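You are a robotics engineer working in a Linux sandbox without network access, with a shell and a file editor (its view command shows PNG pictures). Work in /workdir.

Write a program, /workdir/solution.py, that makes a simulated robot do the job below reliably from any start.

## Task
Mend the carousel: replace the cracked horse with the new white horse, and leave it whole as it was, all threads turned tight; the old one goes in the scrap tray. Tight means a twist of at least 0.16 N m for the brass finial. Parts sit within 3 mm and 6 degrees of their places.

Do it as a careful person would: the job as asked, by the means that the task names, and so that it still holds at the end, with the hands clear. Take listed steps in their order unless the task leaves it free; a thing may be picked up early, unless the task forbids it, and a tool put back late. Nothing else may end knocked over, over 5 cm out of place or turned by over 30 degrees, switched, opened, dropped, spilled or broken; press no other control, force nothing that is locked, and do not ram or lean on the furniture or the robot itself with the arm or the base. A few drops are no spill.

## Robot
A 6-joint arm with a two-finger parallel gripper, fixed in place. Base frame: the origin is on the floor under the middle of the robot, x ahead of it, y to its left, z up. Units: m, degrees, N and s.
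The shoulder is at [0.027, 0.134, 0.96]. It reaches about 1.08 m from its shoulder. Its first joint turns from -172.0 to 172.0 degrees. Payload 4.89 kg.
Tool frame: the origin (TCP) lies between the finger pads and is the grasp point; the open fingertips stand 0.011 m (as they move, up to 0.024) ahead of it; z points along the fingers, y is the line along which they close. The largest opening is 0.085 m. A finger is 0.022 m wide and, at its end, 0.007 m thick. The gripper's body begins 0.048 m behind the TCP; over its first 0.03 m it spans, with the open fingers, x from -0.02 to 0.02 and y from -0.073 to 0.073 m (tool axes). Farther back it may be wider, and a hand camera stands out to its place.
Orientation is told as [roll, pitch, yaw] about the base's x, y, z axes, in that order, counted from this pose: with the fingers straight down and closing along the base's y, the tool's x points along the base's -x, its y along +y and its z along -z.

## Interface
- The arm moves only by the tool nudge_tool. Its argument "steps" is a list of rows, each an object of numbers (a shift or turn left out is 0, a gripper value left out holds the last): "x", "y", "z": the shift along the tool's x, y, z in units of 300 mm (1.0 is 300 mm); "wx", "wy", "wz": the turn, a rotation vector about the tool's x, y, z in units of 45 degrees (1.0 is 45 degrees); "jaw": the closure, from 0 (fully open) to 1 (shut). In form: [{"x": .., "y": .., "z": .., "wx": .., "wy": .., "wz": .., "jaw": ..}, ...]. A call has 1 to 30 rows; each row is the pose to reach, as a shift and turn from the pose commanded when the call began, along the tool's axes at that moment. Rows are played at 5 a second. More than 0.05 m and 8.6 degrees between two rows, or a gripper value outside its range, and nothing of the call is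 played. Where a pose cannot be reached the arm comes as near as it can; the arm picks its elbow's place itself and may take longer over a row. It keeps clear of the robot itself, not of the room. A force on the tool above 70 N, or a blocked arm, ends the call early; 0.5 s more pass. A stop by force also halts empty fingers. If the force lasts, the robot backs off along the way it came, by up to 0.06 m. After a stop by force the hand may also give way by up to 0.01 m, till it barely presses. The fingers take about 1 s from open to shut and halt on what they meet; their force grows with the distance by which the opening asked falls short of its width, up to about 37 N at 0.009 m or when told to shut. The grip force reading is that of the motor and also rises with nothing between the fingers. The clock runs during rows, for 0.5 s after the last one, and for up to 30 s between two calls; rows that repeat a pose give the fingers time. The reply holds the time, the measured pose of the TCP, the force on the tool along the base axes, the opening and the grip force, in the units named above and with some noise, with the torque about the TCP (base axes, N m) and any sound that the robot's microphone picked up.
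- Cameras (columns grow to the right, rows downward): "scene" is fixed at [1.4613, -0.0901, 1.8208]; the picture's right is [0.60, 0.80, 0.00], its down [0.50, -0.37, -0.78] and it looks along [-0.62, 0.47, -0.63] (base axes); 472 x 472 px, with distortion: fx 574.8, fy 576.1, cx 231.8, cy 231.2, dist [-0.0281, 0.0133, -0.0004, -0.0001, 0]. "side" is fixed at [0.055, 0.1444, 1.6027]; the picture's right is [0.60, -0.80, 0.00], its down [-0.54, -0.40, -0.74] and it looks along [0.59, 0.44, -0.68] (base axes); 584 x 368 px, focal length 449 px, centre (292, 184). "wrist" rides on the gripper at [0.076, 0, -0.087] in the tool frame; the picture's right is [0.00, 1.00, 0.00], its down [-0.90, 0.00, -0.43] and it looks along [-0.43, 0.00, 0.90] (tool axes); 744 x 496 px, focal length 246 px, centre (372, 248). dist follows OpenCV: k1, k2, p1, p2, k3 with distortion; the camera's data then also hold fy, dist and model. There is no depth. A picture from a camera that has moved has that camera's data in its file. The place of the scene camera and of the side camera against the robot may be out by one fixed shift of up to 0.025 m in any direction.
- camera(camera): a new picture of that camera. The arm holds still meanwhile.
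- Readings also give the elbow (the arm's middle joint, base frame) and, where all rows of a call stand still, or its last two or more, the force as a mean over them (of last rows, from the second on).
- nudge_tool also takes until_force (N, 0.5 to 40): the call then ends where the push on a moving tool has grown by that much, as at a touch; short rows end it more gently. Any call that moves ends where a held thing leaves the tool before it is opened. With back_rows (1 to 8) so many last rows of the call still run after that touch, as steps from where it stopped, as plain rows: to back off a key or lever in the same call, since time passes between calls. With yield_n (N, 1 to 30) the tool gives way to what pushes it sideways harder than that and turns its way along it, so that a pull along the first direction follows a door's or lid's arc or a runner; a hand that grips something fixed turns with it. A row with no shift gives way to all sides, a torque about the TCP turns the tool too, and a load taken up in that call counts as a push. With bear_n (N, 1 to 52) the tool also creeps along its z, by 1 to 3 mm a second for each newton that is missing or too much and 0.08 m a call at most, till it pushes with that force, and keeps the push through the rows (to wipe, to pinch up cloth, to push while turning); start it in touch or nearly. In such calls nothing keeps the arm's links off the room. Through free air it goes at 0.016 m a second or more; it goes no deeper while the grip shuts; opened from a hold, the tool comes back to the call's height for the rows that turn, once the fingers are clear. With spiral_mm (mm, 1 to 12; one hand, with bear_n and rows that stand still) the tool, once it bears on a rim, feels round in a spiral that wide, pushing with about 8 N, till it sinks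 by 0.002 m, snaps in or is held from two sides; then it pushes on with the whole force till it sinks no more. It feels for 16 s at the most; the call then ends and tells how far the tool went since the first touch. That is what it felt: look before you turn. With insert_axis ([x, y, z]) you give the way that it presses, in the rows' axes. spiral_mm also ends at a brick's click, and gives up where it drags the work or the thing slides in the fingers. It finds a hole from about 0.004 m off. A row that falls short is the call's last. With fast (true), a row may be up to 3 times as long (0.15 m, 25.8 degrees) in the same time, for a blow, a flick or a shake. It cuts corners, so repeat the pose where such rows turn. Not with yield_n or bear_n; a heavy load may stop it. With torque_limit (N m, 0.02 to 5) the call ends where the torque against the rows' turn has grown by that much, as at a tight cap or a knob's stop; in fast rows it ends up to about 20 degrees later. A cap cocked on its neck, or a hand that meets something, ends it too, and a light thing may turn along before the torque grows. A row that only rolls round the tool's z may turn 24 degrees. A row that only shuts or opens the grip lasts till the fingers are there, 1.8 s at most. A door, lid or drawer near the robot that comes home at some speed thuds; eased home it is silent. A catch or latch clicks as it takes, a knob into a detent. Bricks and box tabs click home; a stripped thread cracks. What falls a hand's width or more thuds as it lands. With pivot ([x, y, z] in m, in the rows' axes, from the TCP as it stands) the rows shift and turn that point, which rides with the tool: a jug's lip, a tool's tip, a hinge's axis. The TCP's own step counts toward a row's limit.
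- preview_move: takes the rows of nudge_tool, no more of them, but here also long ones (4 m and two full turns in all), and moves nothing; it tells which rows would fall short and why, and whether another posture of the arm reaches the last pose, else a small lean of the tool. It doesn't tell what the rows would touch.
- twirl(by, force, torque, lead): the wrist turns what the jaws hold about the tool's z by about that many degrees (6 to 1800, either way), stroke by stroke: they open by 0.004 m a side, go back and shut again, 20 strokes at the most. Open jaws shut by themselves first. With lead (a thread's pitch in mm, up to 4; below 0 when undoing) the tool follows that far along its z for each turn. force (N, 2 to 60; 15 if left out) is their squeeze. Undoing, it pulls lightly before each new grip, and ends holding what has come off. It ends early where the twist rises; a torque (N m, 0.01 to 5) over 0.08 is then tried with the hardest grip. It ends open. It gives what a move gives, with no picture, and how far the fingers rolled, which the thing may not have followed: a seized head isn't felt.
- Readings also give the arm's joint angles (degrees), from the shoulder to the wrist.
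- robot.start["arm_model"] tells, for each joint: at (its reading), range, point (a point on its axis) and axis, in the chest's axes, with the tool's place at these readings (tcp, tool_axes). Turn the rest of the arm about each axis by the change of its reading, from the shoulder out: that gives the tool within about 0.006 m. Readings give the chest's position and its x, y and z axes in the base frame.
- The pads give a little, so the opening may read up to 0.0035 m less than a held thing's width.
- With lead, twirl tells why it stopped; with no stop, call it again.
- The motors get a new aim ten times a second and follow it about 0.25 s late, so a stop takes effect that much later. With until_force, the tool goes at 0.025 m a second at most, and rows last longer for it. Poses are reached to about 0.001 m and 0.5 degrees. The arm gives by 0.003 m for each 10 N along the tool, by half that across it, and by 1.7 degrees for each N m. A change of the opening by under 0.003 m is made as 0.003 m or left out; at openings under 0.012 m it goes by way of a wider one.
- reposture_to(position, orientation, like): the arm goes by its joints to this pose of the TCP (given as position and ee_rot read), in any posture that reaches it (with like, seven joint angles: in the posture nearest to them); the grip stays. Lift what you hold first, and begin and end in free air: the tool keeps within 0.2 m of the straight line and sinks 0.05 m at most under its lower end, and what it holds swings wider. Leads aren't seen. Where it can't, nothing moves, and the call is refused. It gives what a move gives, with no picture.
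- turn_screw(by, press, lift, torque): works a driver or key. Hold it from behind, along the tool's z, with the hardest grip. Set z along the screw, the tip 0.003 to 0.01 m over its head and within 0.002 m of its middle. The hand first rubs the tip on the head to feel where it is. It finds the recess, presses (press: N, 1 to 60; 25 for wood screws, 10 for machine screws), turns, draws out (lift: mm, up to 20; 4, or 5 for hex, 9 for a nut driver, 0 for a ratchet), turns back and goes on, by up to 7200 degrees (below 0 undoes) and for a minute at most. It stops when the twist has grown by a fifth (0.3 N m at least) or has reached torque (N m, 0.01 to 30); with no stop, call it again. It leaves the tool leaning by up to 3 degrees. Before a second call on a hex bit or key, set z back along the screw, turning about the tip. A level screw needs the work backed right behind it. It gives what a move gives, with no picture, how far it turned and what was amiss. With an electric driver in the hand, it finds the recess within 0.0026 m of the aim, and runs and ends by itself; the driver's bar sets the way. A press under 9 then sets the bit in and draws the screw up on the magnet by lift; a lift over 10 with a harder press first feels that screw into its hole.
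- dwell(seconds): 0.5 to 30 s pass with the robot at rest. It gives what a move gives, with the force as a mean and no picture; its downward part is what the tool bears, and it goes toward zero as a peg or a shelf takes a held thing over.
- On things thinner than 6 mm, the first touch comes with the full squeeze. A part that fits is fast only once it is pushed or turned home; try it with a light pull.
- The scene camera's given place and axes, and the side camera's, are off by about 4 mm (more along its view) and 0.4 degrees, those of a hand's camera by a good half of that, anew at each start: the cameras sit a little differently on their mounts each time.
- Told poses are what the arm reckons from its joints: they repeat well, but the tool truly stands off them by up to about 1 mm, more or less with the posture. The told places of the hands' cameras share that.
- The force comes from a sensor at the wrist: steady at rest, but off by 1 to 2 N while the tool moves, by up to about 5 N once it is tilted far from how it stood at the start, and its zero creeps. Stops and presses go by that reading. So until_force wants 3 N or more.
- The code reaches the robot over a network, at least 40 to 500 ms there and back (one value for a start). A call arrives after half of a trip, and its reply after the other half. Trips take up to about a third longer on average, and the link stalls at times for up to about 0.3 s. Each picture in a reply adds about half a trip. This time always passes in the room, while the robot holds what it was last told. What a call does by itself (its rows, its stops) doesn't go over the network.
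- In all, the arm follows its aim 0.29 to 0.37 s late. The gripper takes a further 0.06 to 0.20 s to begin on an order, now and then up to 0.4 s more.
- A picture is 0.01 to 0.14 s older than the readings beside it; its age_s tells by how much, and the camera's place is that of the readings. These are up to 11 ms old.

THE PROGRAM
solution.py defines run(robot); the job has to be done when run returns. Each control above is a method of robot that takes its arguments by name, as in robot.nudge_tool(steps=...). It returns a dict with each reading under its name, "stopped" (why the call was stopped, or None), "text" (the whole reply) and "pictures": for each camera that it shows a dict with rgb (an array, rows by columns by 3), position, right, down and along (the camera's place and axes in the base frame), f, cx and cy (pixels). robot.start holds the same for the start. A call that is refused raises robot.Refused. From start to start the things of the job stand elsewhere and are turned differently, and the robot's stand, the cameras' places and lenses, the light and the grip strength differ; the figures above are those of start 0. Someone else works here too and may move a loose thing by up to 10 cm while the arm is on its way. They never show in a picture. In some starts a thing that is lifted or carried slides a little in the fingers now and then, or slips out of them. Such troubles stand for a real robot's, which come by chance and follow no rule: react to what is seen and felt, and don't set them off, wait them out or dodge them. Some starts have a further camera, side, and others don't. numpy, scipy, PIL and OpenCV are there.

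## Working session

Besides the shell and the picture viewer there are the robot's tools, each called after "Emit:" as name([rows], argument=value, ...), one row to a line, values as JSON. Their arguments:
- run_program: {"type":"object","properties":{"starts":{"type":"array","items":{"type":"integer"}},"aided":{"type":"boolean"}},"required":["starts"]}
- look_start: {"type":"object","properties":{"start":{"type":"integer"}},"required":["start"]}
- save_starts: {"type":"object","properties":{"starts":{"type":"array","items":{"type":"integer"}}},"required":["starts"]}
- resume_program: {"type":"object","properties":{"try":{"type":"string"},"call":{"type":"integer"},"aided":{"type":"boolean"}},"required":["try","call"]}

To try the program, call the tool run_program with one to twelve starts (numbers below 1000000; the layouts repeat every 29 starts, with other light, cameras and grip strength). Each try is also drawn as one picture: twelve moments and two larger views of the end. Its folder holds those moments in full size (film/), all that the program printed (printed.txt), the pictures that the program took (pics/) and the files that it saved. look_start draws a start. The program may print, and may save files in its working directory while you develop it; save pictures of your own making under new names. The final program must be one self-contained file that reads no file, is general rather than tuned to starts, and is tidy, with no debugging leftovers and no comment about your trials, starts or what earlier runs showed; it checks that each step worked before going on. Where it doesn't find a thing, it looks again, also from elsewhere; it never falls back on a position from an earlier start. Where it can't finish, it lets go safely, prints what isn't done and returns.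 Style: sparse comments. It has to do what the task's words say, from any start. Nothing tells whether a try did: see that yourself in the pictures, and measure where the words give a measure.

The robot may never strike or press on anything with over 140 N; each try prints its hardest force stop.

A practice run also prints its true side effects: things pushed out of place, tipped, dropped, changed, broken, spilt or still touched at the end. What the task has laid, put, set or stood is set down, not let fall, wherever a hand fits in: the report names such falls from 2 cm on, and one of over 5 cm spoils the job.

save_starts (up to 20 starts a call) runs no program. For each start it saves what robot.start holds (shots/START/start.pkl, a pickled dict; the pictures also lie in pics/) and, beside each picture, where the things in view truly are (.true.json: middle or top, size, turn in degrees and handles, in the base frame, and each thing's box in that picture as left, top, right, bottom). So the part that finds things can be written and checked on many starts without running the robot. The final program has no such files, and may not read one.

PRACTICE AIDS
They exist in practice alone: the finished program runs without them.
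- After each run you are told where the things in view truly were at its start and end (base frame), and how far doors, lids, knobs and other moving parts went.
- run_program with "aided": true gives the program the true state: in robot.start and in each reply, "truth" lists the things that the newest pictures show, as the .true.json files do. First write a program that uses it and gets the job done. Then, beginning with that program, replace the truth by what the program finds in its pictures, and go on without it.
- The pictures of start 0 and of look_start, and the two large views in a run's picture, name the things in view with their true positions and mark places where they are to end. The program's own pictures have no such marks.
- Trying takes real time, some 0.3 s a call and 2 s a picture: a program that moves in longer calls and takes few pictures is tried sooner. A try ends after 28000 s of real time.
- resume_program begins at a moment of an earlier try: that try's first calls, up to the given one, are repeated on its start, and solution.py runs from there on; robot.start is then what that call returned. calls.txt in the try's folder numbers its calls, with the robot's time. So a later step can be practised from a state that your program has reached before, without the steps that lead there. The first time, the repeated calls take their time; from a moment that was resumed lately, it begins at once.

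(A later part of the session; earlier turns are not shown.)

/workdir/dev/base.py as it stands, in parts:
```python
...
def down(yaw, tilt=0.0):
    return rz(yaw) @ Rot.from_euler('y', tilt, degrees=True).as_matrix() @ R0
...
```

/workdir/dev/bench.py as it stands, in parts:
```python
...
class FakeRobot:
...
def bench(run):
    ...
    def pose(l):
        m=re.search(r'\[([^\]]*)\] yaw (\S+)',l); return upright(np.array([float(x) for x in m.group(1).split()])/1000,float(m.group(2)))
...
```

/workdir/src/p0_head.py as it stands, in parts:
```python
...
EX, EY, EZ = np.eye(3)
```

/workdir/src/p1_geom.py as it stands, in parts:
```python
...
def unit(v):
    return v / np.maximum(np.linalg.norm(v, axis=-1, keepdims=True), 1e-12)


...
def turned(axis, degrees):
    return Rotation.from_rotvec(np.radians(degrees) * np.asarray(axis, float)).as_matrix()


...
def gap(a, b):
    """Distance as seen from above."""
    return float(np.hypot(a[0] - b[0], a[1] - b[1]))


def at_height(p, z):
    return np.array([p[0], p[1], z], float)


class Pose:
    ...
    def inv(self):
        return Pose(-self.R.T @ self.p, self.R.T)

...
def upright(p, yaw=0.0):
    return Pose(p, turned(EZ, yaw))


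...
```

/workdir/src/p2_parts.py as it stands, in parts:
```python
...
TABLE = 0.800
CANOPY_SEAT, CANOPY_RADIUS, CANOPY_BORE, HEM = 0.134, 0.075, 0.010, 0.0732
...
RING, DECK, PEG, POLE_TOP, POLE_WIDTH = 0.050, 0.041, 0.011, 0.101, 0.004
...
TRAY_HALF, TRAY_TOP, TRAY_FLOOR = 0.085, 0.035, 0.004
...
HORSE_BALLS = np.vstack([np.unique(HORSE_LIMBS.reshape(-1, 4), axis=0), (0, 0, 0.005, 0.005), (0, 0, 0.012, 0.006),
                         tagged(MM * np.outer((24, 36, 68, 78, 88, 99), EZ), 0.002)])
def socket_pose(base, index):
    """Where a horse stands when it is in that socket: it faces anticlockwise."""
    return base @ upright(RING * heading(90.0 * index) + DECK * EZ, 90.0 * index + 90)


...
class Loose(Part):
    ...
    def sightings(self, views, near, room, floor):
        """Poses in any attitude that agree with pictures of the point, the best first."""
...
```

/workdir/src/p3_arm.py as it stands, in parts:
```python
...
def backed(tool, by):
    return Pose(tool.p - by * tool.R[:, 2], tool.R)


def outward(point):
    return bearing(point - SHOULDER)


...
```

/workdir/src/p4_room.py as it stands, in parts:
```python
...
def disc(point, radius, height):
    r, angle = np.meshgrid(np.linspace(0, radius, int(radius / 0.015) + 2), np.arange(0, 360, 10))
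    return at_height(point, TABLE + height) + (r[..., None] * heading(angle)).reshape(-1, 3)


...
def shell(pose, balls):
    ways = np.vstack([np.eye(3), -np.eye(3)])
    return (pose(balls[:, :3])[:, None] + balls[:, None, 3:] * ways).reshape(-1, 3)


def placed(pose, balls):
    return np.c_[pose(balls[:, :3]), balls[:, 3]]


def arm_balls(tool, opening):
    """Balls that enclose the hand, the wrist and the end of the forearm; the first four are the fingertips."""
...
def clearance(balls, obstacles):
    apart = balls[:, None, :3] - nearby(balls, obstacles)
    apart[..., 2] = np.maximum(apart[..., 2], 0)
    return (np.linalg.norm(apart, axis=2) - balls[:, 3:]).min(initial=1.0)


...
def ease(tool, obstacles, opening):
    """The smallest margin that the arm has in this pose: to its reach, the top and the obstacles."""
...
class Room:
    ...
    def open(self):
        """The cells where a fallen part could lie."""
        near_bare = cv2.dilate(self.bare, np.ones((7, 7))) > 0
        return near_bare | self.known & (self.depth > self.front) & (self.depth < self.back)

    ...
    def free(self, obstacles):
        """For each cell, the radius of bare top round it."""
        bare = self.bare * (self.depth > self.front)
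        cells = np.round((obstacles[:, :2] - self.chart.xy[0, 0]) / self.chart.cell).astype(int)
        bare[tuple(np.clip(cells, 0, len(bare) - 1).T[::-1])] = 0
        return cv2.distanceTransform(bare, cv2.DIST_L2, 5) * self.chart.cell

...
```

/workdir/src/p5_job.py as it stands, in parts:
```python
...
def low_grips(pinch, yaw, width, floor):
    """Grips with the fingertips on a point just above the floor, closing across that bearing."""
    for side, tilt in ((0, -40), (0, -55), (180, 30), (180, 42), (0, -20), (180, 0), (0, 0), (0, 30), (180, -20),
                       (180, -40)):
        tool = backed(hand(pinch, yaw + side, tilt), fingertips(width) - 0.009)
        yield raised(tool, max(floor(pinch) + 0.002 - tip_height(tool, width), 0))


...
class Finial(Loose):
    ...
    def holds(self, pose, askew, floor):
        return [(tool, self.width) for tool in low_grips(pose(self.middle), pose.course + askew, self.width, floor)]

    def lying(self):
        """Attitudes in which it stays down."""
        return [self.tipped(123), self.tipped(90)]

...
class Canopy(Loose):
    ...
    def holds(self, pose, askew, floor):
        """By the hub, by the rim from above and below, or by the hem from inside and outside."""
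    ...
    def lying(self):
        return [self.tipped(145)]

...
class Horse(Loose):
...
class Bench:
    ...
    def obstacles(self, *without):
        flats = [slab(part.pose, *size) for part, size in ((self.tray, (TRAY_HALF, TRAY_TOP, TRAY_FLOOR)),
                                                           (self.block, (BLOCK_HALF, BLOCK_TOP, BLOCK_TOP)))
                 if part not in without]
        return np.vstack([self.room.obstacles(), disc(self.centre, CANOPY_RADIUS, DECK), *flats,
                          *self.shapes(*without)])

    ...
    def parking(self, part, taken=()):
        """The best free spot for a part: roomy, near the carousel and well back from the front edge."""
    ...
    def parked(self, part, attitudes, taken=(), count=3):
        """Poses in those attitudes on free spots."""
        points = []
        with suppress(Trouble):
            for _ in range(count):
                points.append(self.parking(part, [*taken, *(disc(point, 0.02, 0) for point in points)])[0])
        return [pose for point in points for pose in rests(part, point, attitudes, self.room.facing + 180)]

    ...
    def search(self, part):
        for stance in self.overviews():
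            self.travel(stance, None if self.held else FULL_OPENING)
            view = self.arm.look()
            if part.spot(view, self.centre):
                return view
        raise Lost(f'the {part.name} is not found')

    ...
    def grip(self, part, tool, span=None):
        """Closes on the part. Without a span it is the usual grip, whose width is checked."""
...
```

```bash
cd /workdir && sed -n 204,290p runs/027_start57/printed.txt | cut -c1-200
```

```text
SIGHTINGS new horse ['v39', 'v40', 'v41'] near [701. 455. 810.] 0.78 [692. 454. 843.] lean 76 course 10 | 0.78 [692. 454. 843.] lean 76 course 10  TRUE [0.693, 0.453, 0.842] yaw 10.0 tilt 76 z [0.801,
  #156 329.5 fit_new.stand_new.pick_up.travel.go [0.7435, 0.4561, 0.8955] [0.1, 19.8, -14.9] F[0.2, 0.0, -0.3] T0.04 w0.0180 g0 q6 34  
  #157 332.1 fit_new.stand_new.pick_up.grip.touch [0.7336, 0.4587, 0.8671] [0.1, 19.8, -14.8] F[0.5, 0.1, 0.5] T0.05 w0.0180 g0 q6 34  
  #158 333.6 fit_new.stand_new.pick_up.grip.jaws [0.7336, 0.4587, 0.8671] [0.1, 19.8, -14.8] F[0.52, 0.14, 0.4] T0.05 w0.0041 g30 q6 34  
  #159 335.4 fit_new.stand_new.pick_up.go [0.7336, 0.4586, 0.8788] [0.1, 19.8, -14.8] F[0.6, 0.3, -0.5] T0.03 w0.0041 g30 q6 34  
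  #160 339.8 fit_new.stand_new.carry.go [0.6978, 0.4404, 0.9314] [37.8, -47.9, -17.1] F[-1.32, -1.37, 0.58] T-0.02 w0.0041 g30 q6 26  
LOOK v42 #161 339.8 fit_new.stand_new.look [0.6978, 0.4404, 0.9314] [37.8, -47.9, -17.1]
HAND new horse [709.1 447.  834.8] yaw 18.9 lean 0.1 sup -1.00 moved [0. 0. 0.]  TRUE [0.711, 0.461, 0.89] yaw -34.0 tilt 25 z [0.832, 0.948]
SPOT block v42 [710.3 447.3 799.7] yaw 18.6 lean 0.0 sup 1.00  TRUE [0.71, 0.447, 0.808] yaw 19.0 tilt 0 z [0.8, 0.816]
  #162 343.9 fit_new.stand_new.seat.settle.go [0.6984, 0.4411, 0.9155] [37.8, -47.9, -17.1] F[-1.3, -1.2, 0.4] T-0.05 w0.0041 g30 q6 26  
  #163 345.2 fit_new.stand_new.seat.feel [0.6984, 0.4411, 0.9156] [37.8, -47.9, -17.1] F[-1.4, -1.31, 0.42] T-0.04 w0.0041 g30 q6 26  
  #164 347.9 fit_new.stand_new.seat.touch [0.6987, 0.4408, 0.9043] [37.8, -48.0, -17.2] F[-0.8, -1.3, 1.1] T-0.06 w0.0041 g30 q6 26 stopped in row 9: TOUCH 
  #165 349.2 fit_new.stand_new.seat.feel [0.6987, 0.4409, 0.9043] [37.8, -47.9, -17.1] F[-0.97, -1.1, 0.83] T-0.06 w0.0041 g30 q6 26  
LOOK v43 #166 349.2 fit_new.stand_new.seat.look [0.6987, 0.4409, 0.9043] [37.8, -47.9, -17.1]
HAND new horse [710.  447.5 807.7] yaw 18.9 lean 0.1 sup -1.00 moved [0. 0. 0.]  TRUE [0.711, 0.462, 0.863] yaw -34.0 tilt 25 z [0.804, 0.921]
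  #167 352.8 fit_new.stand_new.seat.go [0.6987, 0.4409, 0.9054] [37.8, -47.9, -17.6] F[-1.0, -1.6, 0.2] T0.00 w0.0041 g30 q6 26  
  #168 354.4 fit_new.stand_new.seat.touch [0.6999, 0.4412, 0.9042] [38.0, -48.0, -17.8] F[-0.9, -0.7, 1.2] T-0.09 w0.0041 g30 q6 26 stopped in row 4: TOUCH 
  #169 355.7 fit_new.stand_new.seat.feel [0.6997, 0.4414, 0.9044] [37.6, -48.1, -17.4] F[-1.11, -0.63, 1.11] T-0.06 w0.0041 g29 q6 26  
  #171 357.6 fit_new.stand_new.seat.look.look.feel [0.6989, 0.4407, 0.9045] [37.5, -48.2, -17.4] F[-1.05, -1.05, 0.55] T-0.05 w0.0041 g29 q6 26  
LOOK v44 #172 357.6 fit_new.stand_new.seat.look [0.6989, 0.4407, 0.9045] [37.5, -48.2, -17.4]
HAND new horse [710.6 446.7 807.9] yaw 18.3 lean 0.2 sup -1.00 moved [0. 0. 0.]  TRUE [0.712, 0.461, 0.863] yaw -34.0 tilt 25 z [0.805, 0.921]
  #173 361.2 fit_new.stand_new.seat.go [0.6993, 0.4416, 0.9046] [37.5, -48.2, -17.4] F[-1.3, -1.5, 0.5] T-0.01 w0.0041 g30 q6 26  
  #174 362.8 fit_new.stand_new.seat.touch [0.6993, 0.4414, 0.9044] [37.8, -48.2, -17.7] F[-1.2, -1.3, 1.2] T-0.03 w0.0041 g30 q6 26 stopped in row 3: TOUCH 
  #175 364.1 fit_new.stand_new.seat.feel [0.6992, 0.4414, 0.9044] [37.8, -48.2, -17.6] F[-1.18, -1.37, 0.79] T-0.03 w0.0041 g30 q6 26  
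LOOK v45 #176 364.1 fit_new.stand_new.seat.look [0.6992, 0.4414, 0.9044] [37.8, -48.2, -17.6]
HAND new horse [711.  447.7 807.9] yaw 18.4 lean 0.2 sup -1.00 moved [0. 0. 0.]  TRUE [0.712, 0.462, 0.863] yaw -34.0 tilt 25 z [0.805, 0.921]
  #177 367.7 fit_new.stand_new.seat.go [0.6996, 0.4422, 0.9054] [37.8, -48.2, -17.1] F[-1.2, -1.9, 0.1] T0.02 w0.0041 g30 q6 26  
  #178 369.4 fit_new.stand_new.seat.touch [0.7007, 0.4415, 0.9041] [38.0, -47.8, -17.3] F[-0.7, -1.6, 1.5] T-0.01 w0.0041 g30 q6 26 stopped in row 4: TOUCH 
  #179 370.7 fit_new.stand_new.seat.feel [0.7006, 0.4415, 0.9041] [38.0, -47.7, -17.3] F[-0.88, -1.7, 1.07] T-0.02 w0.0041 g30 q6 26  
LOOK v46 #180 370.7 fit_new.stand_new.seat.look [0.7006, 0.4415, 0.9041] [38.0, -47.7, -17.3]
HAND new horse [711.6 448.4 807.5] yaw 18.8 lean 0.4 sup -1.00 moved [0. 0. 0.]  TRUE [0.713, 0.462, 0.863] yaw -34.0 tilt 25 z [0.804, 0.921]
  #181 374.7 fit_new.stand_new.seat.go [0.7001, 0.4407, 0.9051] [37.1, -48.1, -16.6] F[-1.0, -1.1, -0.1] T-0.06 w0.0041 g29 q6 25  
  #182 376.2 fit_new.stand_new.seat.go [0.6994, 0.441, 0.918] [37.1, -48.1, -16.6] F[-0.8, -1.4, 0.0] T-0.01 w0.0041 g30 q6 25  
LOOK v47 #183 376.2 fit_new.stand_new.seat.look [0.6994, 0.441, 0.918] [37.1, -48.1, -16.6]
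HAND new horse [710.8 446.7 821.4] yaw 18.8 lean 0.5 sup -1.00 moved [0. 0. 0.]  TRUE [0.712, 0.461, 0.876] yaw -34.0 tilt 25 z [0.818, 0.934]
SPOT block v47 [710.5 447.2 799.7] yaw 18.7 lean 0.0 sup 0.98  TRUE [0.71, 0.447, 0.808] yaw 19.0 tilt 0 z [0.8, 0.816]
  #184 379.9 fit_new.stand_new.seat.settle.go [0.6994, 0.4411, 0.9148] [37.8, -48.2, -17.1] F[-1.1, -1.2, 0.1] T-0.04 w0.0041 g30 q6 26  
  #185 381.2 fit_new.stand_new.seat.settle.go [0.6987, 0.4404, 0.9148] [37.8, -48.2, -17.6] F[-1.1, -1.3, 0.2] T-0.03 w0.0041 g30 q6 26  
  #186 382.6 fit_new.stand_new.seat.settle.go [0.6986, 0.4404, 0.9148] [37.8, -48.2, -17.6] F[-1.1, -1.2, 0.1] T-0.04 w0.0041 g30 q6 26  
  #187 383.9 fit_new.stand_new.seat.feel [0.6986, 0.4404, 0.9148] [37.8, -48.2, -17.6] F[-1.09, -1.24, 0.07] T-0.02 w0.0041 g30 q6 26  
  #188 386.5 fit_new.stand_new.seat.touch [0.6993, 0.4411, 0.9044] [38.0, -48.2, -17.3] F[-0.7, -1.0, 0.8] T-0.02 w0.0041 g30 q6 26 stopped in row 9: TOUCH 
  #189 387.8 fit_new.stand_new.seat.feel [0.6992, 0.4411, 0.9044] [37.9, -48.2, -17.2] F[-0.87, -1.0, 0.81] T-0.01 w0.0041 g30 q6 26  
  #191 389.7 fit_new.stand_new.seat.look.look.feel [0.6992, 0.441, 0.9044] [37.9, -48.2, -17.2] F[-0.98, -1.24, 0.69] T-0.02 w0.0041 g29 q6 26  
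  #193 391.5 fit_new.stand_new.seat.look.look.feel [0.6992, 0.441, 0.9044] [37.9, -48.2, -17.2] F[-0.99, -1.27, 0.7] T0.01 w0.0041 g30 q6 26  
  #195 393.4 fit_new.stand_new.seat.look.look.feel [0.6992, 0.441, 0.9044] [37.9, -48.2, -17.2] F[-1.01, -1.24, 0.69] T-0.01 w0.0041 g30 q6 26  
LOOK v48 #195 393.4 fit_new.stand_new.seat.look [0.6992, 0.441, 0.9044] [37.9, -48.2, -17.2]
HAND new horse [711.  447.6 807.9] yaw 18.8 lean 0.2 sup -1.00 moved [0. 0. 0.]  TRUE [0.712, 0.461, 0.863] yaw -34.0 tilt 25 z [0.805, 0.921]
  #196 396.8 fit_new.stand_new.seat.go [0.6993, 0.4408, 0.9054] [38.0, -47.8, -17.6] F[-1.4, -1.3, 0.0] T-0.05 w0.0041 g30 q6 26  
  #197 398.3 fit_new.stand_new.seat.touch [0.6992, 0.4403, 0.9041] [38.1, -47.9, -17.7] F[-1.1, -1.1, 0.9] T-0.07 w0.0041 g30 q6 26 stopped in row 4: TOUCH 
  #198 399.7 fit_new.stand_new.seat.feel [0.6992, 0.4404, 0.9041] [38.1, -47.8, -17.7] F[-1.26, -1.02, 0.72] T-0.09 w0.0041 g30 q6 26  
LOOK v49 #199 399.7 fit_new.stand_new.seat.look [0.6992, 0.4404, 0.9041] [38.1, -47.8, -17.7]
HAND new horse [710.4 447.3 807.5] yaw 18.5 lean 0.3 sup -1.00 moved [0. 0. 0.]  TRUE [0.712, 0.461, 0.863] yaw -34.0 tilt 25 z [0.804, 0.921]
  #200 403.2 fit_new.stand_new.seat.go [0.6987, 0.442, 0.9046] [37.3, -48.1, -16.8] F[-1.5, -1.0, 0.2] T-0.10 w0.0041 g30 q6 26  
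  #201 404.8 fit_new.stand_new.seat.touch [0.6986, 0.4419, 0.9043] [37.5, -48.2, -16.9] F[-1.1, -1.3, 0.8] T-0.03 w0.0041 g30 q6 26 stopped in row 3: TOUCH 
  #202 406.1 fit_new.stand_new.seat.feel [0.6985, 0.4419, 0.9044] [37.5, -48.1, -16.9] F[-1.2, -1.07, 0.84] T-0.05 w0.0041 g30 q6 26  
  #204 408.0 fit_new.stand_new.seat.look.look.feel [0.6985, 0.4418, 0.9044] [37.4, -48.1, -16.8] F[-1.37, -1.26, 0.73] T-0.02 w0.0041 g30 q6 26  
  #206 409.8 fit_new.stand_new.seat.look.look.feel [0.6985, 0.4418, 0.9044] [37.4, -48.1, -16.8] F[-1.37, -1.42, 0.71] T-0.04 w0.0041 g30 q6 26  
  #208 411.7 fit_new.stand_new.seat.look.look.feel [0.6985, 0.4418, 0.9044] [37.4, -48.1, -16.8] F[-1.35, -1.41, 0.71] T-0.02 w0.0041 g30 q6 26  
LOOK v50 #208 411.7 fit_new.stand_new.seat.look [0.6985, 0.4418, 0.9044] [37.4, -48.1, -16.8]
HAND new horse [709.9 447.9 807.8] yaw 18.9 lean 0.3 sup -1.00 moved [0. 0. 0.]  TRUE [0.711, 0.462, 0.863] yaw -34.0 tilt 25 z [0.805, 0.921]
  #209 414.8 fit_new.stand_new.seat.go [0.6989, 0.4424, 0.9047] [37.9, -48.2, -17.6] F[-1.5, -1.1, -0.4] T-0.06 w0.0041 g30 q6 26  
  #210 416.3 fit_new.stand_new.seat.touch [0.6991, 0.4422, 0.9042] [37.9, -48.2, -17.6] F[-1.2, -1.8, 0.6] T-0.01 w0.0041 g30 q6 26 stopped in row 3: TOUCH 
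  #211 417.6 fit_new.stand_new.seat.feel [0.6991, 0.4422, 0.9042] [37.9, -48.1, -17.5] F[-1.22, -1.67, 0.21] T-0.02 w0.0041 g30 q6 26  
  #213 419.5 fit_new.stand_new.seat.look.look.feel [0.6991, 0.4422, 0.9042] [37.9, -48.1, -17.5] F[-1.34, -1.67, 0.19] T0.01 w0.0041 g30 q6 26  
LOOK v51 #214 419.5 fit_new.stand_new.seat.look [0.6991, 0.4422, 0.9042] [37.9, -48.1, -17.5]
HAND new horse [710.8 448.7 807.7] yaw 18.5 lean 0.1 sup -1.00 moved [0. 0. 0.]  TRUE [0.712, 0.463, 0.863] yaw -34.0 tilt 25 z [0.804, 0.921]
  #215 423.1 fit_new.stand_new.seat.go [0.6985, 0.441, 0.9054] [37.8, -48.1, -17.5] F[-1.1, -1.4, 0.0] T-0.03 w0.0041 g30 q6 26  
  #216 424.7 fit_new.stand_new.seat.go [0.6986, 0.4411, 0.9183] [37.8, -48.1, -17.5] F[-1.2, -1.8, -0.4] T0.00 w0.0041 g30 q6 26  
LOOK v52 #217 424.7 fit_new.stand_new.seat.look [0.6986, 0.4411, 0.9183] [37.8, -48.1, -17.5]
HAND new horse [710.2 447.5 821.7] yaw 18.5 lean 0.1 sup -1.00 moved [0. 0. 0.]  TRUE [0.712, 0.462, 0.877] yaw -34.0 tilt 25 z [0.818, 0.935]
SPOT block v52 [710.3 447.3 799.7] yaw 18.7 lean 0.0 sup 0.98  TRUE [0.71, 0.447, 0.808] yaw 19.0 tilt 0 z [0.8, 0.816]
  #218 428.2 fit_new.stand_new.seat.settle.go [0.6995, 0.4405, 0.9147] [37.8, -48.1, -17.0] F[-1.3, -1.4, 0.2] T-0.04 w0.0041 g30 q6 26  
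  #219 429.7 fit_new.stand_new.seat.settle.go [0.6995, 0.4406, 0.9148] [37.8, -48.1, -17.0] F[-1.2, -1.2, 0.1] T-0.03 w0.0041 g30 q6 26  
  #220 431.0 fit_new.stand_new.seat.settle.go [0.7008, 0.441, 0.915] [37.8, -48.1, -17.0] F[-1.2, -1.5, -0.4] T-0.01 w0.0041 g30 q6 26  
  #221 432.4 fit_new.stand_new.seat.feel [0.7008, 0.4411, 0.9151] [37.8, -48.1, -17.0] F[-1.13, -1.45, -0.4] T-0.02 w0.0041 g30 q6 26  
  #222 434.9 fit_new.stand_new.seat.touch [0.7005, 0.4406, 0.9045] [38.0, -47.7, -17.7] F[-1.1, -1.7, 1.1] T-0.02 w0.0041 g30 q6 26 stopped in row 8: TOUCH 
  #223 436.2 fit_new.stand_new.seat.feel [0.7004, 0.4406, 0.9045] [38.0, -47.7, -17.6] F[-1.0, -1.51, 0.95] T-0.01 w0.0041 g30 q6 26  
LOOK v53 #224 436.2 fit_new.stand_new.seat.look [0.7004, 0.4406, 0.9045] [38.0, -47.7, -17.6]
HAND new horse [711.4 447.4 807.9] yaw 18.5 lean 0.4 sup -1.00 moved [0. 0. 0.]  TRUE [0.713, 0.461, 0.863] yaw -34.0 tilt 25 z [0.804, 0.921]
  #225 439.9 fit_new.stand_new.seat.go [0.7006, 0.4402, 0.9054] [37.9, -48.1, -17.0] F[-1.0, -1.4, -0.2] T-0.02 w0.0041 g30 q6 26  
  #226 441.5 fit_new.stand_new.seat.touch [0.7004, 0.4401, 0.9042] [38.0, -48.2, -17.2] F[-1.0, -1.4, 1.2] T-0.02 w0.0041 g30 q6 26 stopped in row 4: TOUCH 
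  #227 442.9 fit_new.stand_new.seat.feel [0.7004, 0.4401, 0.9044] [37.7, -48.1, -17.0] F[-1.13, -1.31, 1.24] T0.00 w0.0041 g30 q6 26  
LOOK v54 #228 442.9 fit_new.stand_new.seat.look [0.7004, 0.4401, 0.9044] [37.7, -48.1, -17.0]
HAND new horse [711.9 446.5 807.8] yaw 18.9 lean 0.1 sup -1.00 moved [0. 0. 0.]  TRUE [0.713, 0.461, 0.863] yaw -34.0 tilt 25 z [0.804, 0.921]
  #229 446.5 fit_new.stand_new.seat.go [0.7007, 0.4414, 0.9055] [37.4, -48.0, -17.2] F[-1.4, -1.7, 0.0] T-0.01 w0.0041 g30 q6 26  
  #230 448.1 fit_new.stand_new.seat.touch [0.7007, 0.441, 0.9045] [37.5, -48.1, -17.3] F[-1.4, -1.8, 0.9] T0.00 w0.0041 g30 q6 26 stopped in row 4: TOUCH 
  #231 449.5 fit_new.stand_new.seat.feel [0.7006, 0.441, 0.9045] [37.5, -48.0, -17.3] F[-1.48, -1.78, 0.99] T0.01 w0.0041 g30 q6 26  
```

```bash
cd /workdir && cat dev/bench.py; cat dev/hard2.py | head -40; grep -h "HAND new horse" runs/02[356]_*/printed.txt | grep -c "sup -1"; grep -h "HAND new horse" runs/02[356]_*/printed.txt | wc -l;  grep  "HAND new horse" runs/02[356]_*/printed.txt | grep "sup -1" | cut -c1-200 | head
```

```text
from dev.data import *
class FakeRobot:
    start=dict(width=0.085,position=[0.4167,0.2269,1.2577],ee_rot=[0,0,0],stopped=None)
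def bench(run):
    j=Job(FakeRobot()); L=open(f'/workdir/runs/{run}/printed.txt').read().split('\n')
    def pose(l):
        m=re.search(r'\[([^\]]*)\] yaw (\S+)',l); return upright(np.array([float(x) for x in m.group(1).split()])/1000,float(m.group(2)))
    j.canopy.pose=pose([l for l in L if l.startswith('MOUNT')][0]); j.centre=at_height(j.canopy.pose.p,TABLE)
    for part in (j.tray,j.block,j.base):
        c=[l for l in L if l.startswith('SPOT '+part.name) and 'NOT' not in l]
        if c: part.pose=pose(c[0])
    j.room=Room([V(run,'v%02d'%k) for k in range(2,5)],j.centre)
    for point, radius in ((j.centre, 0.13), (j.tray.pose.p, 0.15), (j.block.pose.p, 0.1)): j.room.explain(point, radius)
    return j
from dev.hard import *
import time
for run,*c in CASES:
    j=state(run,True); p=fin(j,*c); part=j.finial; t=time.time()
    goals=j.parked(part,part.standing()); stops=list(j.stops(part,goals)); ob=j.obstacles(part)
    print(run,c,'goals',len(goals),'stops',len(stops),sorted({round(s.course) for s in stops}),'%.1f'%(time.time()-t))
    for askew in part.askews:
        for k,(tool,span) in enumerate(part.holds(p,askew,j.floor)):
            e=min(ease(backed(tool,by),ob,span+0.014) for by in (0,0.03))
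            if e>-0.004:
                h=p.inv()@tool
                print('   ',askew,k,'%.0f'%(1000*e),'goal %.0f'%(1000*max(ease(g@h,ob,span+0.014) for g in goals)),'stop %.0f'%(1000*max([ease(g@h,ob,span+0.014) for g in stops]+[-1])))
23
96
runs/025_start40/printed.txt:HAND new horse [536.2 557.5 863.5] yaw -9.6 lean 0.2 sup -1.00 moved [0. 0. 0.]  TRUE [0.541, 0.562, 0.901] yaw -14.0 tilt 9 z [0.848, 0.953]
runs/025_start40/printed.txt:HAND new horse [468.  579.5 863.3] yaw -10.1 lean 0.2 sup -1.00 moved [0. 0. 0.]  TRUE [0.473, 0.583, 0.9] yaw -16.0 tilt 10 z [0.848, 0.953]
runs/025_start40/printed.txt:HAND new horse [467.4 578.6 855.1] yaw -10.1 lean 0.1 sup -1.00 moved [0. 0. 0.]  TRUE [0.473, 0.584, 0.892] yaw -16.0 tilt 11 z [0.84, 0.945]
runs/025_start40/printed.txt:HAND new horse [467.  578.5 855.9] yaw -10.1 lean 0.2 sup -1.00 moved [0. 0. 0.]  TRUE [0.472, 0.584, 0.893] yaw -16.0 tilt 11 z [0.841, 0.945]
runs/025_start40/printed.txt:HAND new horse [468.  578.4 855. ] yaw -9.6 lean 0.2 sup -1.00 moved [0. 0. 0.]  TRUE [0.473, 0.584, 0.892] yaw -16.0 tilt 10 z [0.84, 0.944]
runs/025_start40/printed.txt:HAND new horse [470.2 579.  844.2] yaw -9.8 lean 0.4 sup -1.00 moved [0. 0. 0.]  TRUE [0.473, 0.583, 0.892] yaw -15.0 tilt 12 z [0.84, 0.944]
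runs/025_start40/printed.txt:HAND new horse [470.9 578.8 843.9] yaw -9.4 lean 0.2 sup -1.00 moved [0. 0. 0.]  TRUE [0.474, 0.583, 0.892] yaw -14.0 tilt 11 z [0.84, 0.944]
runs/025_start40/printed.txt:HAND new horse [467.1 580.3 844.4] yaw -10.0 lean 0.2 sup -1.00 moved [0. 0. 0.]  TRUE [0.47, 0.585, 0.892] yaw -15.0 tilt 10 z [0.84, 0.944]
runs/025_start40/printed.txt:HAND new horse [467.2 580.9 844.6] yaw -10.0 lean 0.3 sup -1.00 moved [0. 0. 0.]  TRUE [0.471, 0.585, 0.892] yaw -15.0 tilt 10 z [0.84, 0.944]
runs/025_start40/printed.txt:HAND new horse [467.6 580.1 844.4] yaw -9.9 lean 0.3 sup -1.00 moved [0. 0. 0.]  TRUE [0.471, 0.585, 0.892] yaw -15.0 tilt 10 z [0.84, 0.944]
```

```bash
cd /workdir && grep  "HAND new horse" runs/02[3567]_*/printed.txt | grep "sup -1" | cut -d: -f1 | sort | uniq -c; cat > dev/h52.py <<'EOF'
from dev.bench import *
run='027_start52'
j=bench(run)
L=open(f'runs/{run}/printed.txt').read().split('\n')
print([l[:150] for l in L if l.startswith('SPOT carousel')][-1])
j.socket=0
views=[V(run,v) for v in ('v55','v56','v57')]
m=[l for l in L if l.startswith('HAND cracked')][0]; print(m)
p0=np.array([float(x) for x in re.search(r'\[([^\]]*)\]',m).group(1).split()])/1000
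j.socket=int(np.argmin([gap(socket_pose(j.base.pose,k).p,p0) for k in range(4)]))
j.canopy.pose=upright((0.406,0.742,0.8)); j.finial.pose=upright((0.796,0.487,0.8))
f=j.new.sightings(views,np.array([0.575,0.62,0.81]),j.room,j.floor)[0]
print(f.p,f.lean,f.course,f.support, f((0,0,0.088)))
j.new.pose=f
ob=j.obstacles(j.new)
body=shell(f,HORSE_BALLS[(HORSE_BALLS[:,2]>0.028)&(HORSE_BALLS[:,2]<0.066)])
for h in (0.088,0.003):
  for askew in (0,25,-25,45,-45):
    print(h,askew,' '.join('%4.0f/%-3.0f'%(1000*ease(t,ob,0.018),1000*clearance(arm_balls(t,0.018),body)) for t in low_grips(f(h*EZ),f.course+askew,0.004,j.floor)))
cv2.imwrite('dev/o.png',np.uint8(np.clip(np.hstack([v.rgb for v in views[:2]]),0,255))[...,::-1])
EOF
python3 -m dev.h52
```

```text
     23 runs/025_start40/printed.txt
      1 runs/027_start56/printed.txt
     57 runs/027_start57/printed.txt
SPOT carousel v44 [561.4 657.4 800.6] yaw -5.5 lean 0.0 sup 0.79  TRUE [0.561, 0.657, 0.899] yaw -5.0 tilt 0 z [0.8, 0.998]
HAND cracked horse [556.3 607.9 864.1] yaw -4.3 lean 0.6 sup 0.87 moved [-0.2  0.3 -0.3]  TRUE [0.557, 0.607, 0.914] yaw -5.0 tilt 0 z [0.864, 0.965]
[0.60506162 0.59299    0.84749973] 60.96673164487714 135.41445999710348 0.6041570829811559 [0.55026345 0.64700105 0.89020766]
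0.088 0  -15/17   -22/18   -19/16   -14/17   -15/16   -34/15   -34/15   -18/8    -17/13   -16/3  
0.088 25   -9/17   -14/18   -13/16    -9/17   -18/16   -34/15   -34/15   -16/14   -19/16   -27/9  
0.088 -25 -1000/13  -1000/14  -1000/12  -1000/13   -20/11   -34/11   -34/11   -43/8    -19/11   -58/6  
0.088 45  -25/13   -11/15   -46/13   -20/14   -30/12   -34/11   -34/11  -1000/13   -20/12  -1000/11 
0.088 -45 -1000/11  -1000/12  -1000/10  -1000/11  -1000/10   -34/9    -34/9    -62/9    -24/9    -49/10 
0.003 0  -41/-19  -41/-20  -52/-16  -41/-19  -29/-12  -18/-0    -3/-0    -5/7    -20/7     -1/7  
0.003 25  -47/-19  -32/-19  -52/-16  -44/-19  -65/-17  -11/-9   -11/-9    -0/4     -2/2     -0/4  
0.003 -25  -43/-11 -1000/-18  -39/-5  -1000/-13  -29/-2   -16/8     -2/8    -39/12   -59/12    -7/12 
0.003 45  -61/-15  -45/-19  -56/-16  -61/-15  -53/-12  -10/-14  -10/-14 -1000/-1   -28/-6  -1000/4  
0.003 -45 -1000/-17 -1000/-19 -1000/-12 -1000/-18  -21/-6     0/6      0/6    -36/9    -71/9     -7/9  
```

View /workdir/dev/o.png

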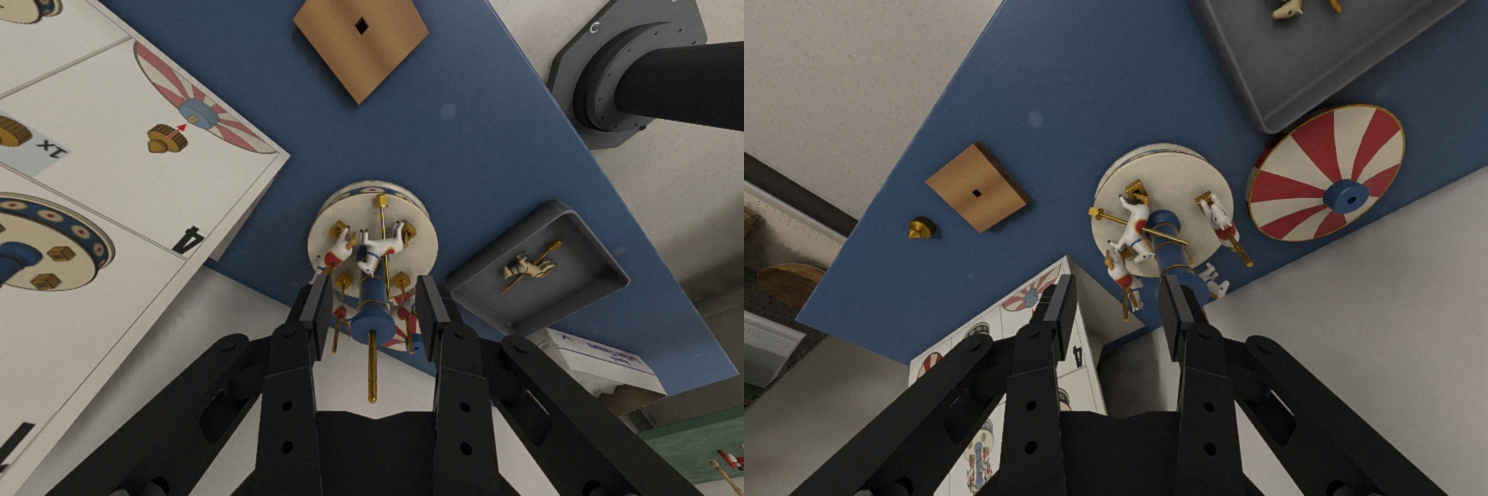

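```bash
cd /workdir && cat >> dev/h52.py <<'EOF'
part=j.new
goals=j.parked(part,part.lying(),count=8); print(len(goals))
for askew in part.askews:
  for tool,span in part.holds(f,askew,j.floor):
    e=ease(tool,ob,0.018); 
    if e>-0.006:
        h=f.inv()@tool
        print(askew,'%.1f %.1f'%(1000*e,1000*ease(backed(tool,0.03),ob,0.018)),'%.1f'%(1000*max(ease(g@h,ob,0.018) for g in goals)), np.round(tool.p,3), np.round(tool.R[:,2],2))
EOF
python3 -m dev.h52 | tail -12; grep -n "SPOT carousel" runs/027_start52/printed.txt | cut -c1-150
```

```text
[0.60506162 0.59299    0.84749973] 60.96673164487714 135.41445999710348 0.6041570829811559 [0.55026345 0.64700105 0.89020766]
0.088 0  -15/17   -22/18   -19/16   -14/17   -15/16   -34/15   -34/15   -18/8    -17/13   -16/3  
0.088 25   -9/17   -14/18   -13/16    -9/17   -18/16   -34/15   -34/15   -16/14   -19/16   -27/9  
0.088 -25 -1000/13  -1000/14  -1000/12  -1000/13   -20/11   -34/11   -34/11   -43/8    -19/11   -58/6  
0.088 45  -25/13   -11/15   -46/13   -20/14   -30/12   -34/11   -34/11  -1000/13   -20/12  -1000/11 
0.088 -45 -1000/11  -1000/12  -1000/10  -1000/11  -1000/10   -34/9    -34/9    -62/9    -24/9    -49/10 
0.003 0  -41/-19  -41/-20  -52/-16  -41/-19  -29/-12  -18/-0    -3/-0    -5/7    -20/7     -1/7  
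0.003 25  -47/-19  -32/-19  -52/-16  -44/-19  -65/-17  -11/-9   -11/-9    -0/4     -2/2     -0/4  
0.003 -25  -43/-11 -1000/-18  -39/-5  -1000/-13  -29/-2   -16/8     -2/8    -39/12   -59/12    -7/12 
0.003 45  -61/-15  -45/-19  -56/-16  -61/-15  -53/-12  -10/-14  -10/-14 -1000/-1   -28/-6  -1000/4  
0.003 -45 -1000/-17 -1000/-19 -1000/-12 -1000/-18  -21/-6     0/6      0/6    -36/9    -71/9     -7/9  
0
123:SPOT carousel v23 [561.6 657.7 800.2] yaw -5.5 lean 0.0 sup 0.80  TRUE [0.561, 0.657, 0.899] yaw -5.0 tilt 0 z [0.8, 0.998]
126:SPOT carousel v24 [561.4 657.4 800.6] yaw -5.1 lean 0.0 sup 0.88  TRUE [0.561, 0.657, 0.899] yaw -5.0 tilt 0 z [0.8, 0.998]
196:SPOT carousel v40 [561.5 657.7 800.2] yaw -5.5 lean 0.0 sup 0.83  TRUE [0.561, 0.657, 0.899] yaw -5.0 tilt 0 z [0.8, 0.998]
200:SPOT carousel v41 [561.5 657.7 800.4] yaw -5.5 lean 0.0 sup 0.69  TRUE [0.561, 0.657, 0.899] yaw -5.0 tilt 0 z [0.8, 0.998]
212:SPOT carousel v44 [561.4 657.4 800.6] yaw -5.5 lean 0.0 sup 0.79  TRUE [0.561, 0.657, 0.899] yaw -5.0 tilt 0 z [0.8, 0.998]Traceback (most recent call last):
  File "<frozen runpy>", line 203, in _run_module_as_main
  File "<frozen runpy>", line 88, in _run_code
  File "/workdir/dev/h52.py", line 28, in <module>
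    print(askew,'%.1f %.1f'%(1000*e,1000*ease(backed(tool,0.03),ob,0.018)),'%.1f'%(1000*max(ease(g@h,ob,0.018) for g in goals)), np.round(tool.p,3), np.round(tool.R[:,2],2))
                                                                                        ~~~^^^^^^^^^^^^^^^^^^^^^^^^^^^^^^^^^^^
ValueError: max() iterable argument is empty
```

```bash
cd /workdir && cat > dev/h52b.py <<'EOF'
from dev.bench import *
import glob
ims=[]
for run in sorted(os.path.basename(d) for d in glob.glob('runs/02[567]_*'))[:28]:
    try: j=bench(run)
    except Exception as e: print(run,e); continue
    j.finial.pose=None
    try:
        c=j.parking(j.canopy)[0]; f=j.parking(j.finial,[disc(c,CANOPY_RADIUS,0)])[0]
    except Trouble as e: print(run,e); continue
    j.canopy.pose=upright(c); j.finial.pose=upright(f)
    ob=j.obstacles(j.new); fr=j.room.free(ob)
    print(run,'%.3f'%fr.max(),end='; ')
    im=np.dstack([j.room.bare*80,np.uint8(np.clip(fr*3000,0,255)),j.room.bare*0])
    cells=np.round((ob[:,:2]-j.room.chart.xy[0,0])/0.005).astype(int); ok=(cells>=0).all(1)&(cells<261).all(1)
    im[cells[ok,1],cells[ok,0],2]=255
    ims.append(im[::-1][60:200])
ims=ims[:24]
cv2.imwrite('dev/o.png',np.vstack([np.hstack(ims[k:k+6]) for k in range(0,24,6)]))
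EOF
sed -i 's/^from dev.bench import \*/from dev.bench import *\nimport os/' dev/h52b.py; python3 -m dev.h52b
```

```text
025_start30 0.100; 025_start32 0.088; 025_start34 0.095; 025_start36 0.099; 025_start38 0.086; 025_start40 0.101; 025_start42 0.071; 025_start44 0.105; 025_start46 0.091; 025_start48 0.082; 026_start31 0.095; 026_start33 0.095; 026_start35 0.100; 026_start37 0.095; 026_start39 0.090; 026_start41 0.087; 026_start43 0.096; 026_start45 0.090; 026_start48 0.079; 027_start49 0.077; 027_start50 0.090; 027_start51 0.095; 027_start52 0.091; 027_start53 0.095; 027_start54 0.092; 027_start55 0.086; 027_start56 0.095; 027_start57 0.085; 
```

View /workdir/dev/o.png

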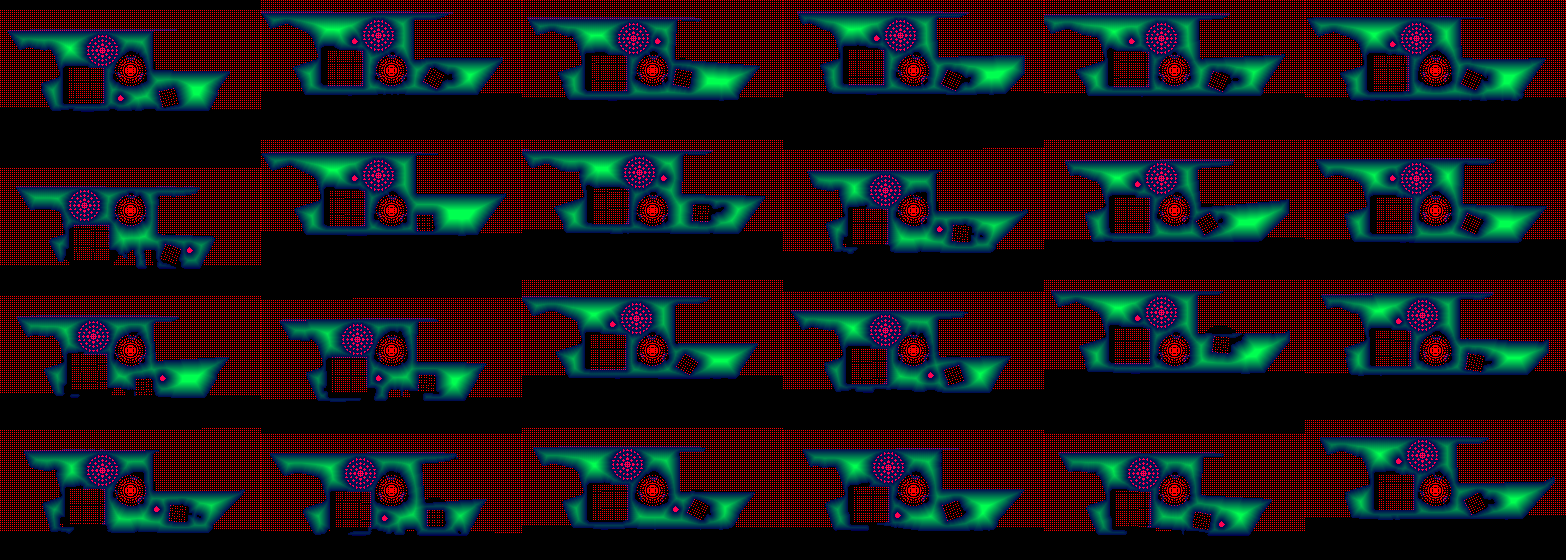

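```bash
cd /workdir && python3 - <<'EOF'
from dev.ed import sub
sub(5,"footprint, trust, sways, askews = 0.06, 0.57,","footprint, trust, sways, askews = 0.04, 0.57,")
sub(2,'''    def heights(self, places, attitudes, floor):''','''    def squeezed(self, grasp):
        """Its pose in the tool's axes once the fingers have shut."""
        return grasp

    def heights(self, places, attitudes, floor):''')
sub(5,'''    def lying(self):
        """Attitudes in which it stays down."""''','''    def squeezed(self, grasp):
        return Pose(grasp.p - grasp(self.middle)[1] * EY, grasp.R)

    def lying(self):
        """Attitudes in which it stays down."""''')
sub(5,'''    def lying(self):
        """On its side if the hand allows;''','''    def squeezed(self, grasp):
        """The flat pads turn the pole square to them."""
        pole, pinch = grasp.R[:, 2], 0.015 * EZ
        turn = turned(unit(np.cross(EY, pole)), np.degrees(np.arcsin(pole[1])))
        return Pose(pinch, turn) @ Pose(grasp.p - pinch, grasp.R)

    def lying(self):
        """On its side if the hand allows;''')
sub(5,'''        self.held, self.grasp, self.span = part, arm.tool.inv() @ part.pose, span or part.width
        self.grasp.p[1] *= part is not self.finial
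''','''        self.held, self.grasp, self.span = part, part.squeezed(arm.tool.inv() @ part.pose), span or part.width
''')
sub(5,'''        holds = [(pose.inv() @ tool, tool, span) for tool, span in part.holds(pose, askew, self.floor)
''','''        holds = [(part.squeezed(tool.inv() @ pose).inv(), tool, span)
                 for tool, span in part.holds(pose, askew, self.floor)
''')
sub(6,'''        self.grasp = arm.tool.inv() @ self.finial.pose
        self.grasp.p[1] = 0
''','''        self.grasp = self.finial.squeezed(arm.tool.inv() @ self.finial.pose)
''')
sub(6,'''        ends = self.tray.pose.inv()(horse([(0, 0, 0), (0, 0, POLE_TOP)]))
        return np.abs(ends[:, :2]).max() < TRAY_HALF and ends[:, 2].max() < TRAY_TOP''','''        balls = placed(self.tray.pose.inv() @ horse, HORSE_BALLS)
        return np.abs(balls[:, :2]).max() < TRAY_HALF and (balls[:, 2] - balls[:, 3]).min() < TRAY_FLOOR + 0.005''')
sub(6,'''            if isinstance(trouble, Lost) and step in (job.retrieve_finial, job.scrap_old) and not job.held:
                steps, failures = steps[1:], 0''','''            can_wait = step == job.retrieve_finial or step == job.scrap_old and job.pulled
            if failures >= 3 and can_wait and not job.held:
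                steps, failures = steps[1:], 0''')
EOF
python3 -m dev.h52 | tail -9; python3 - <<'EOF'
from dev.data import *
h=Horse('h',horse_model)
g=Pose((0.02,0.01,0.05),turned(unit(np.array([1,2,0.3])),70)); print(g.R[:,2], h.squeezed(g).R[:,2])
EOF
```

```text
0.088 -25 -1000/13  -1000/14  -1000/12  -1000/13   -20/11   -34/11   -34/11   -43/8    -19/11   -58/6  
0.088 45  -25/13   -11/15   -46/13   -20/14   -30/12   -34/11   -34/11  -1000/13   -20/12  -1000/11 
0.088 -45 -1000/11  -1000/12  -1000/10  -1000/11  -1000/10   -34/9    -34/9    -62/9    -24/9    -49/10 
0.003 0  -41/-19  -41/-20  -52/-16  -41/-19  -29/-12  -18/-0    -3/-0    -5/7    -20/7     -1/7  
0.003 25  -47/-19  -32/-19  -52/-16  -44/-19  -65/-17  -11/-9   -11/-9    -0/4     -2/2     -0/4  
0.003 -25  -43/-11 -1000/-18  -39/-5  -1000/-13  -29/-2   -16/8     -2/8    -39/12   -59/12    -7/12 
0.003 45  -61/-15  -45/-19  -56/-16  -61/-15  -53/-12  -10/-14  -10/-14 -1000/-1   -28/-6  -1000/4  
0.003 -45 -1000/-17 -1000/-19 -1000/-12 -1000/-18  -21/-6     0/6      0/6    -36/9    -71/9     -7/9  
0
[ 0.8718036  -0.33894996  0.35365436] [9.26657652e-01 2.70360756e-17 3.75906366e-01]Traceback (most recent call last):
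  File "<frozen runpy>", line 203, in _run_module_as_main
  File "<frozen runpy>", line 88, in _run_code
  File "/workdir/dev/h52.py", line 28, in <module>
    print(askew,'%.1f %.1f'%(1000*e,1000*ease(backed(tool,0.03),ob,0.018)),'%.1f'%(1000*max(ease(g@h,ob,0.018) for g in goals)), np.round(tool.p,3), np.round(tool.R[:,2],2))
                                                                                        ~~~^^^^^^^^^^^^^^^^^^^^^^^^^^^^^^^^^^^
ValueError: max() iterable argument is empty
```

```bash
cd /workdir && head -12 dev/data.py; sed -i '/^part=j.new/,$d' dev/h52.py; cat >> dev/h52.py <<'EOF'
part=j.new
print(part.footprint, j.room.front, j.room.back, j.block.pose.p, j.tray.pose.p)
fr=j.room.free(ob); print(fr.max(), j.room.chart.xy[np.unravel_index(fr.argmax(),fr.shape)])
print(j.parking(part))
goals=j.parked(part,part.lying(),count=8); print(len(goals), len(part.lying()))
for askew in part.askews:
  for tool,span in part.holds(f,askew,j.floor):
    e=ease(tool,ob,0.018); 
    if e>-0.006:
        h=part.squeezed(tool.inv()@f).inv()
        print(askew,'%.1f %.1f'%(1000*e,1000*ease(backed(tool,0.03),ob,0.018)),'%.1f'%(1000*max(ease(g@h,ob,0.018) for g in goals)), np.round(tool.p,3), np.round(tool.R[:,2],2))
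EOF
python3 -m dev.h52 2>&1| tail -14
```

```text
from dev.lib import *
import re, ast
KEY = {'canopy': 'striped canopy', 'finial': 'brass finial', 'cracked horse': 'cracked horse', 'new horse': 'white horse'}
def samples(tag, part):
    out=[]
    for d in sorted(glob.glob(f'/workdir/runs/{tag}_*'),key=lambda s:int(s.split('start')[1])):
        run=os.path.basename(d); L=open(d+'/printed.txt').read().split('\n'); cur=None; lastv=None
        for l in L:
            if l.startswith('LOOK'): lastv=l.split()[1]
            if l.startswith('RESULT '+part):
                m=re.match(r'RESULT .* last \[(.*?)\] centre \[(.*?)\] tray \[(.*?)\] (.*)',l)
                la,c,t=[np.array([float(x) for x in m.group(k).split()]) for k in (1,2,3)]
HAND cracked horse [556.3 607.9 864.1] yaw -4.3 lean 0.6 sup 0.87 moved [-0.2  0.3 -0.3]  TRUE [0.557, 0.607, 0.914] yaw -5.0 tilt 0 z [0.864, 0.965]
[0.60506162 0.59299    0.84749973] 60.96673164487714 135.41445999710348 0.6041570829811559 [0.55026345 0.64700105 0.89020766]
0.088 0  -15/17   -22/18   -19/16   -14/17   -15/16   -34/15   -34/15   -18/8    -17/13   -16/3  
0.088 25   -9/17   -14/18   -13/16    -9/17   -18/16   -34/15   -34/15   -16/14   -19/16   -27/9  
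0.088 -25 -1000/13  -1000/14  -1000/12  -1000/13   -20/11   -34/11   -34/11   -43/8    -19/11   -58/6  
0.088 45  -25/13   -11/15   -46/13   -20/14   -30/12   -34/11   -34/11  -1000/13   -20/12  -1000/11 
0.088 -45 -1000/11  -1000/12  -1000/10  -1000/11  -1000/10   -34/9    -34/9    -62/9    -24/9    -49/10 
0.003 0  -41/-19  -41/-20  -52/-16  -41/-19  -29/-12  -18/-0    -3/-0    -5/7    -20/7     -1/7  
0.003 25  -47/-19  -32/-19  -52/-16  -44/-19  -65/-17  -11/-9   -11/-9    -0/4     -2/2     -0/4  
0.003 -25  -43/-11 -1000/-18  -39/-5  -1000/-13  -29/-2   -16/8     -2/8    -39/12   -59/12    -7/12 
0.003 45  -61/-15  -45/-19  -56/-16  -61/-15  -53/-12  -10/-14  -10/-14 -1000/-1   -28/-6  -1000/4  
0.003 -45 -1000/-17 -1000/-19 -1000/-12 -1000/-18  -21/-6     0/6      0/6    -36/9    -71/9     -7/9  
0.04 0.4323000000000004 0.8473000000000007 [0.6971 0.5066 0.8   ] [0.3553 0.5649 0.7999]
0.09089148 [0.8913 0.5323]
```

```bash
cd /workdir && sed -i '/^print(j.parking/,$d' dev/h52.py; cat >> dev/h52.py <<'EOF'
for xy,m in zip(j.room.chart.xy[::4,::4][fr[::4,::4]>0.04],fr[::4,::4][fr[::4,::4]>0.04]):
    p=at_height(xy,TABLE); print(np.round(xy,2),'%.0f'%(1000*m),[round(1000*ease(part.grip(p,outward(p)+s),ob,0.02)) for s in (0,30,-30)],end='; ')
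im=np.dstack([j.room.bare*80,np.uint8(np.clip(fr*3000,0,255)),j.room.bare*0])
cells=np.round((ob[:,:2]-j.room.chart.xy[0,0])/0.005).astype(int); ok=(cells>=0).all(1)&(cells<261).all(1)
im[cells[ok,1],cells[ok,0],2]=np.where(ob[ok,2]>1.05,255,110)
cv2.imwrite('dev/o.png',np.vstack([cv2.resize(im[::-1][60:200],(1116,600),interpolation=0),np.hstack([cv2.resize(np.uint8(np.clip(V(run,'v%02d'%k).rgb,0,255))[...,::-1],(372,248)) for k in (2,3,4)])]))
EOF
python3 -m dev.h52 2>&1| tail -1 | cut -c1-1500
```

```text
[0.85 0.49] 45 [-1000, -1000, -1000]; [0.87 0.49] 55 [-1000, -1000, -1000]; [0.89 0.49] 55 [-1000, -1000, -1000]; [0.91 0.49] 51 [-1000, -1000, -1000]; [0.19 0.51] 44 [-38, -38, -38]; [0.49 0.51] 42 [-34, -34, -34]; [0.51 0.51] 45 [-34, -34, -34]; [0.53 0.51] 45 [-52, -52, -52]; [0.55 0.51] 46 [-67, -67, -67]; [0.57 0.51] 50 [-68, -68, -68]; [0.59 0.51] 50 [-69, -69, -69]; [0.61 0.51] 45 [-69, -69, -69]; [0.85 0.51] 48 [-1000, -1000, -1000]; [0.87 0.51] 68 [-1000, -1000, -1000]; [0.89 0.51] 75 [-1000, -1000, -1000]; [0.91 0.51] 62 [-1000, -1000, -1000]; [0.93 0.51] 44 [-1000, -1000, -1000]; [0.19 0.53] 51 [-57, -57, -57]; [0.49 0.53] 51 [-18, -23, -18]; [0.51 0.53] 64 [-36, -36, -36]; [0.53 0.53] 58 [-55, -55, -55]; [0.55 0.53] 56 [-74, -74, -74]; [0.57 0.53] 56 [-66, -66, -66]; [0.59 0.53] 58 [-61, -61, -61]; [0.61 0.53] 48 [-60, -60, -60]; [0.83 0.53] 42 [-1000, -1000, -1000]; [0.85 0.53] 57 [-1000, -1000, -1000]; [0.87 0.53] 73 [-1000, -1000, -1000]; [0.89 0.53] 88 [-1000, -1000, -1000]; [0.91 0.53] 72 [-1000, -1000, -1000]; [0.93 0.53] 55 [-1000, -1000, -1000]; [0.17 0.55] 42 [-72, -72, -72]; [0.19 0.55] 50 [-71, -71, -71]; [0.49 0.55] 51 [-17, -27, -17]; [0.51 0.55] 44 [-35, -35, -35]; [0.61 0.55] 47 [-42, -42, -42]; [0.79 0.55] 50 [-1000, -1000, -1000]; [0.81 0.55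] 52 [-1000, -1000, -1000]; [0.83 0.55] 58 [-1000, -1000, -1000]; [0.85 0.55] 70 [-1000, -1000, -1000]; [0.87 0.55] 80 [-1000, -1000, -1000]; [0.89 0.55] 78 [-1000, -1000, -1000]; [0.91 0.55] 75 [-1000, -1000, 
```

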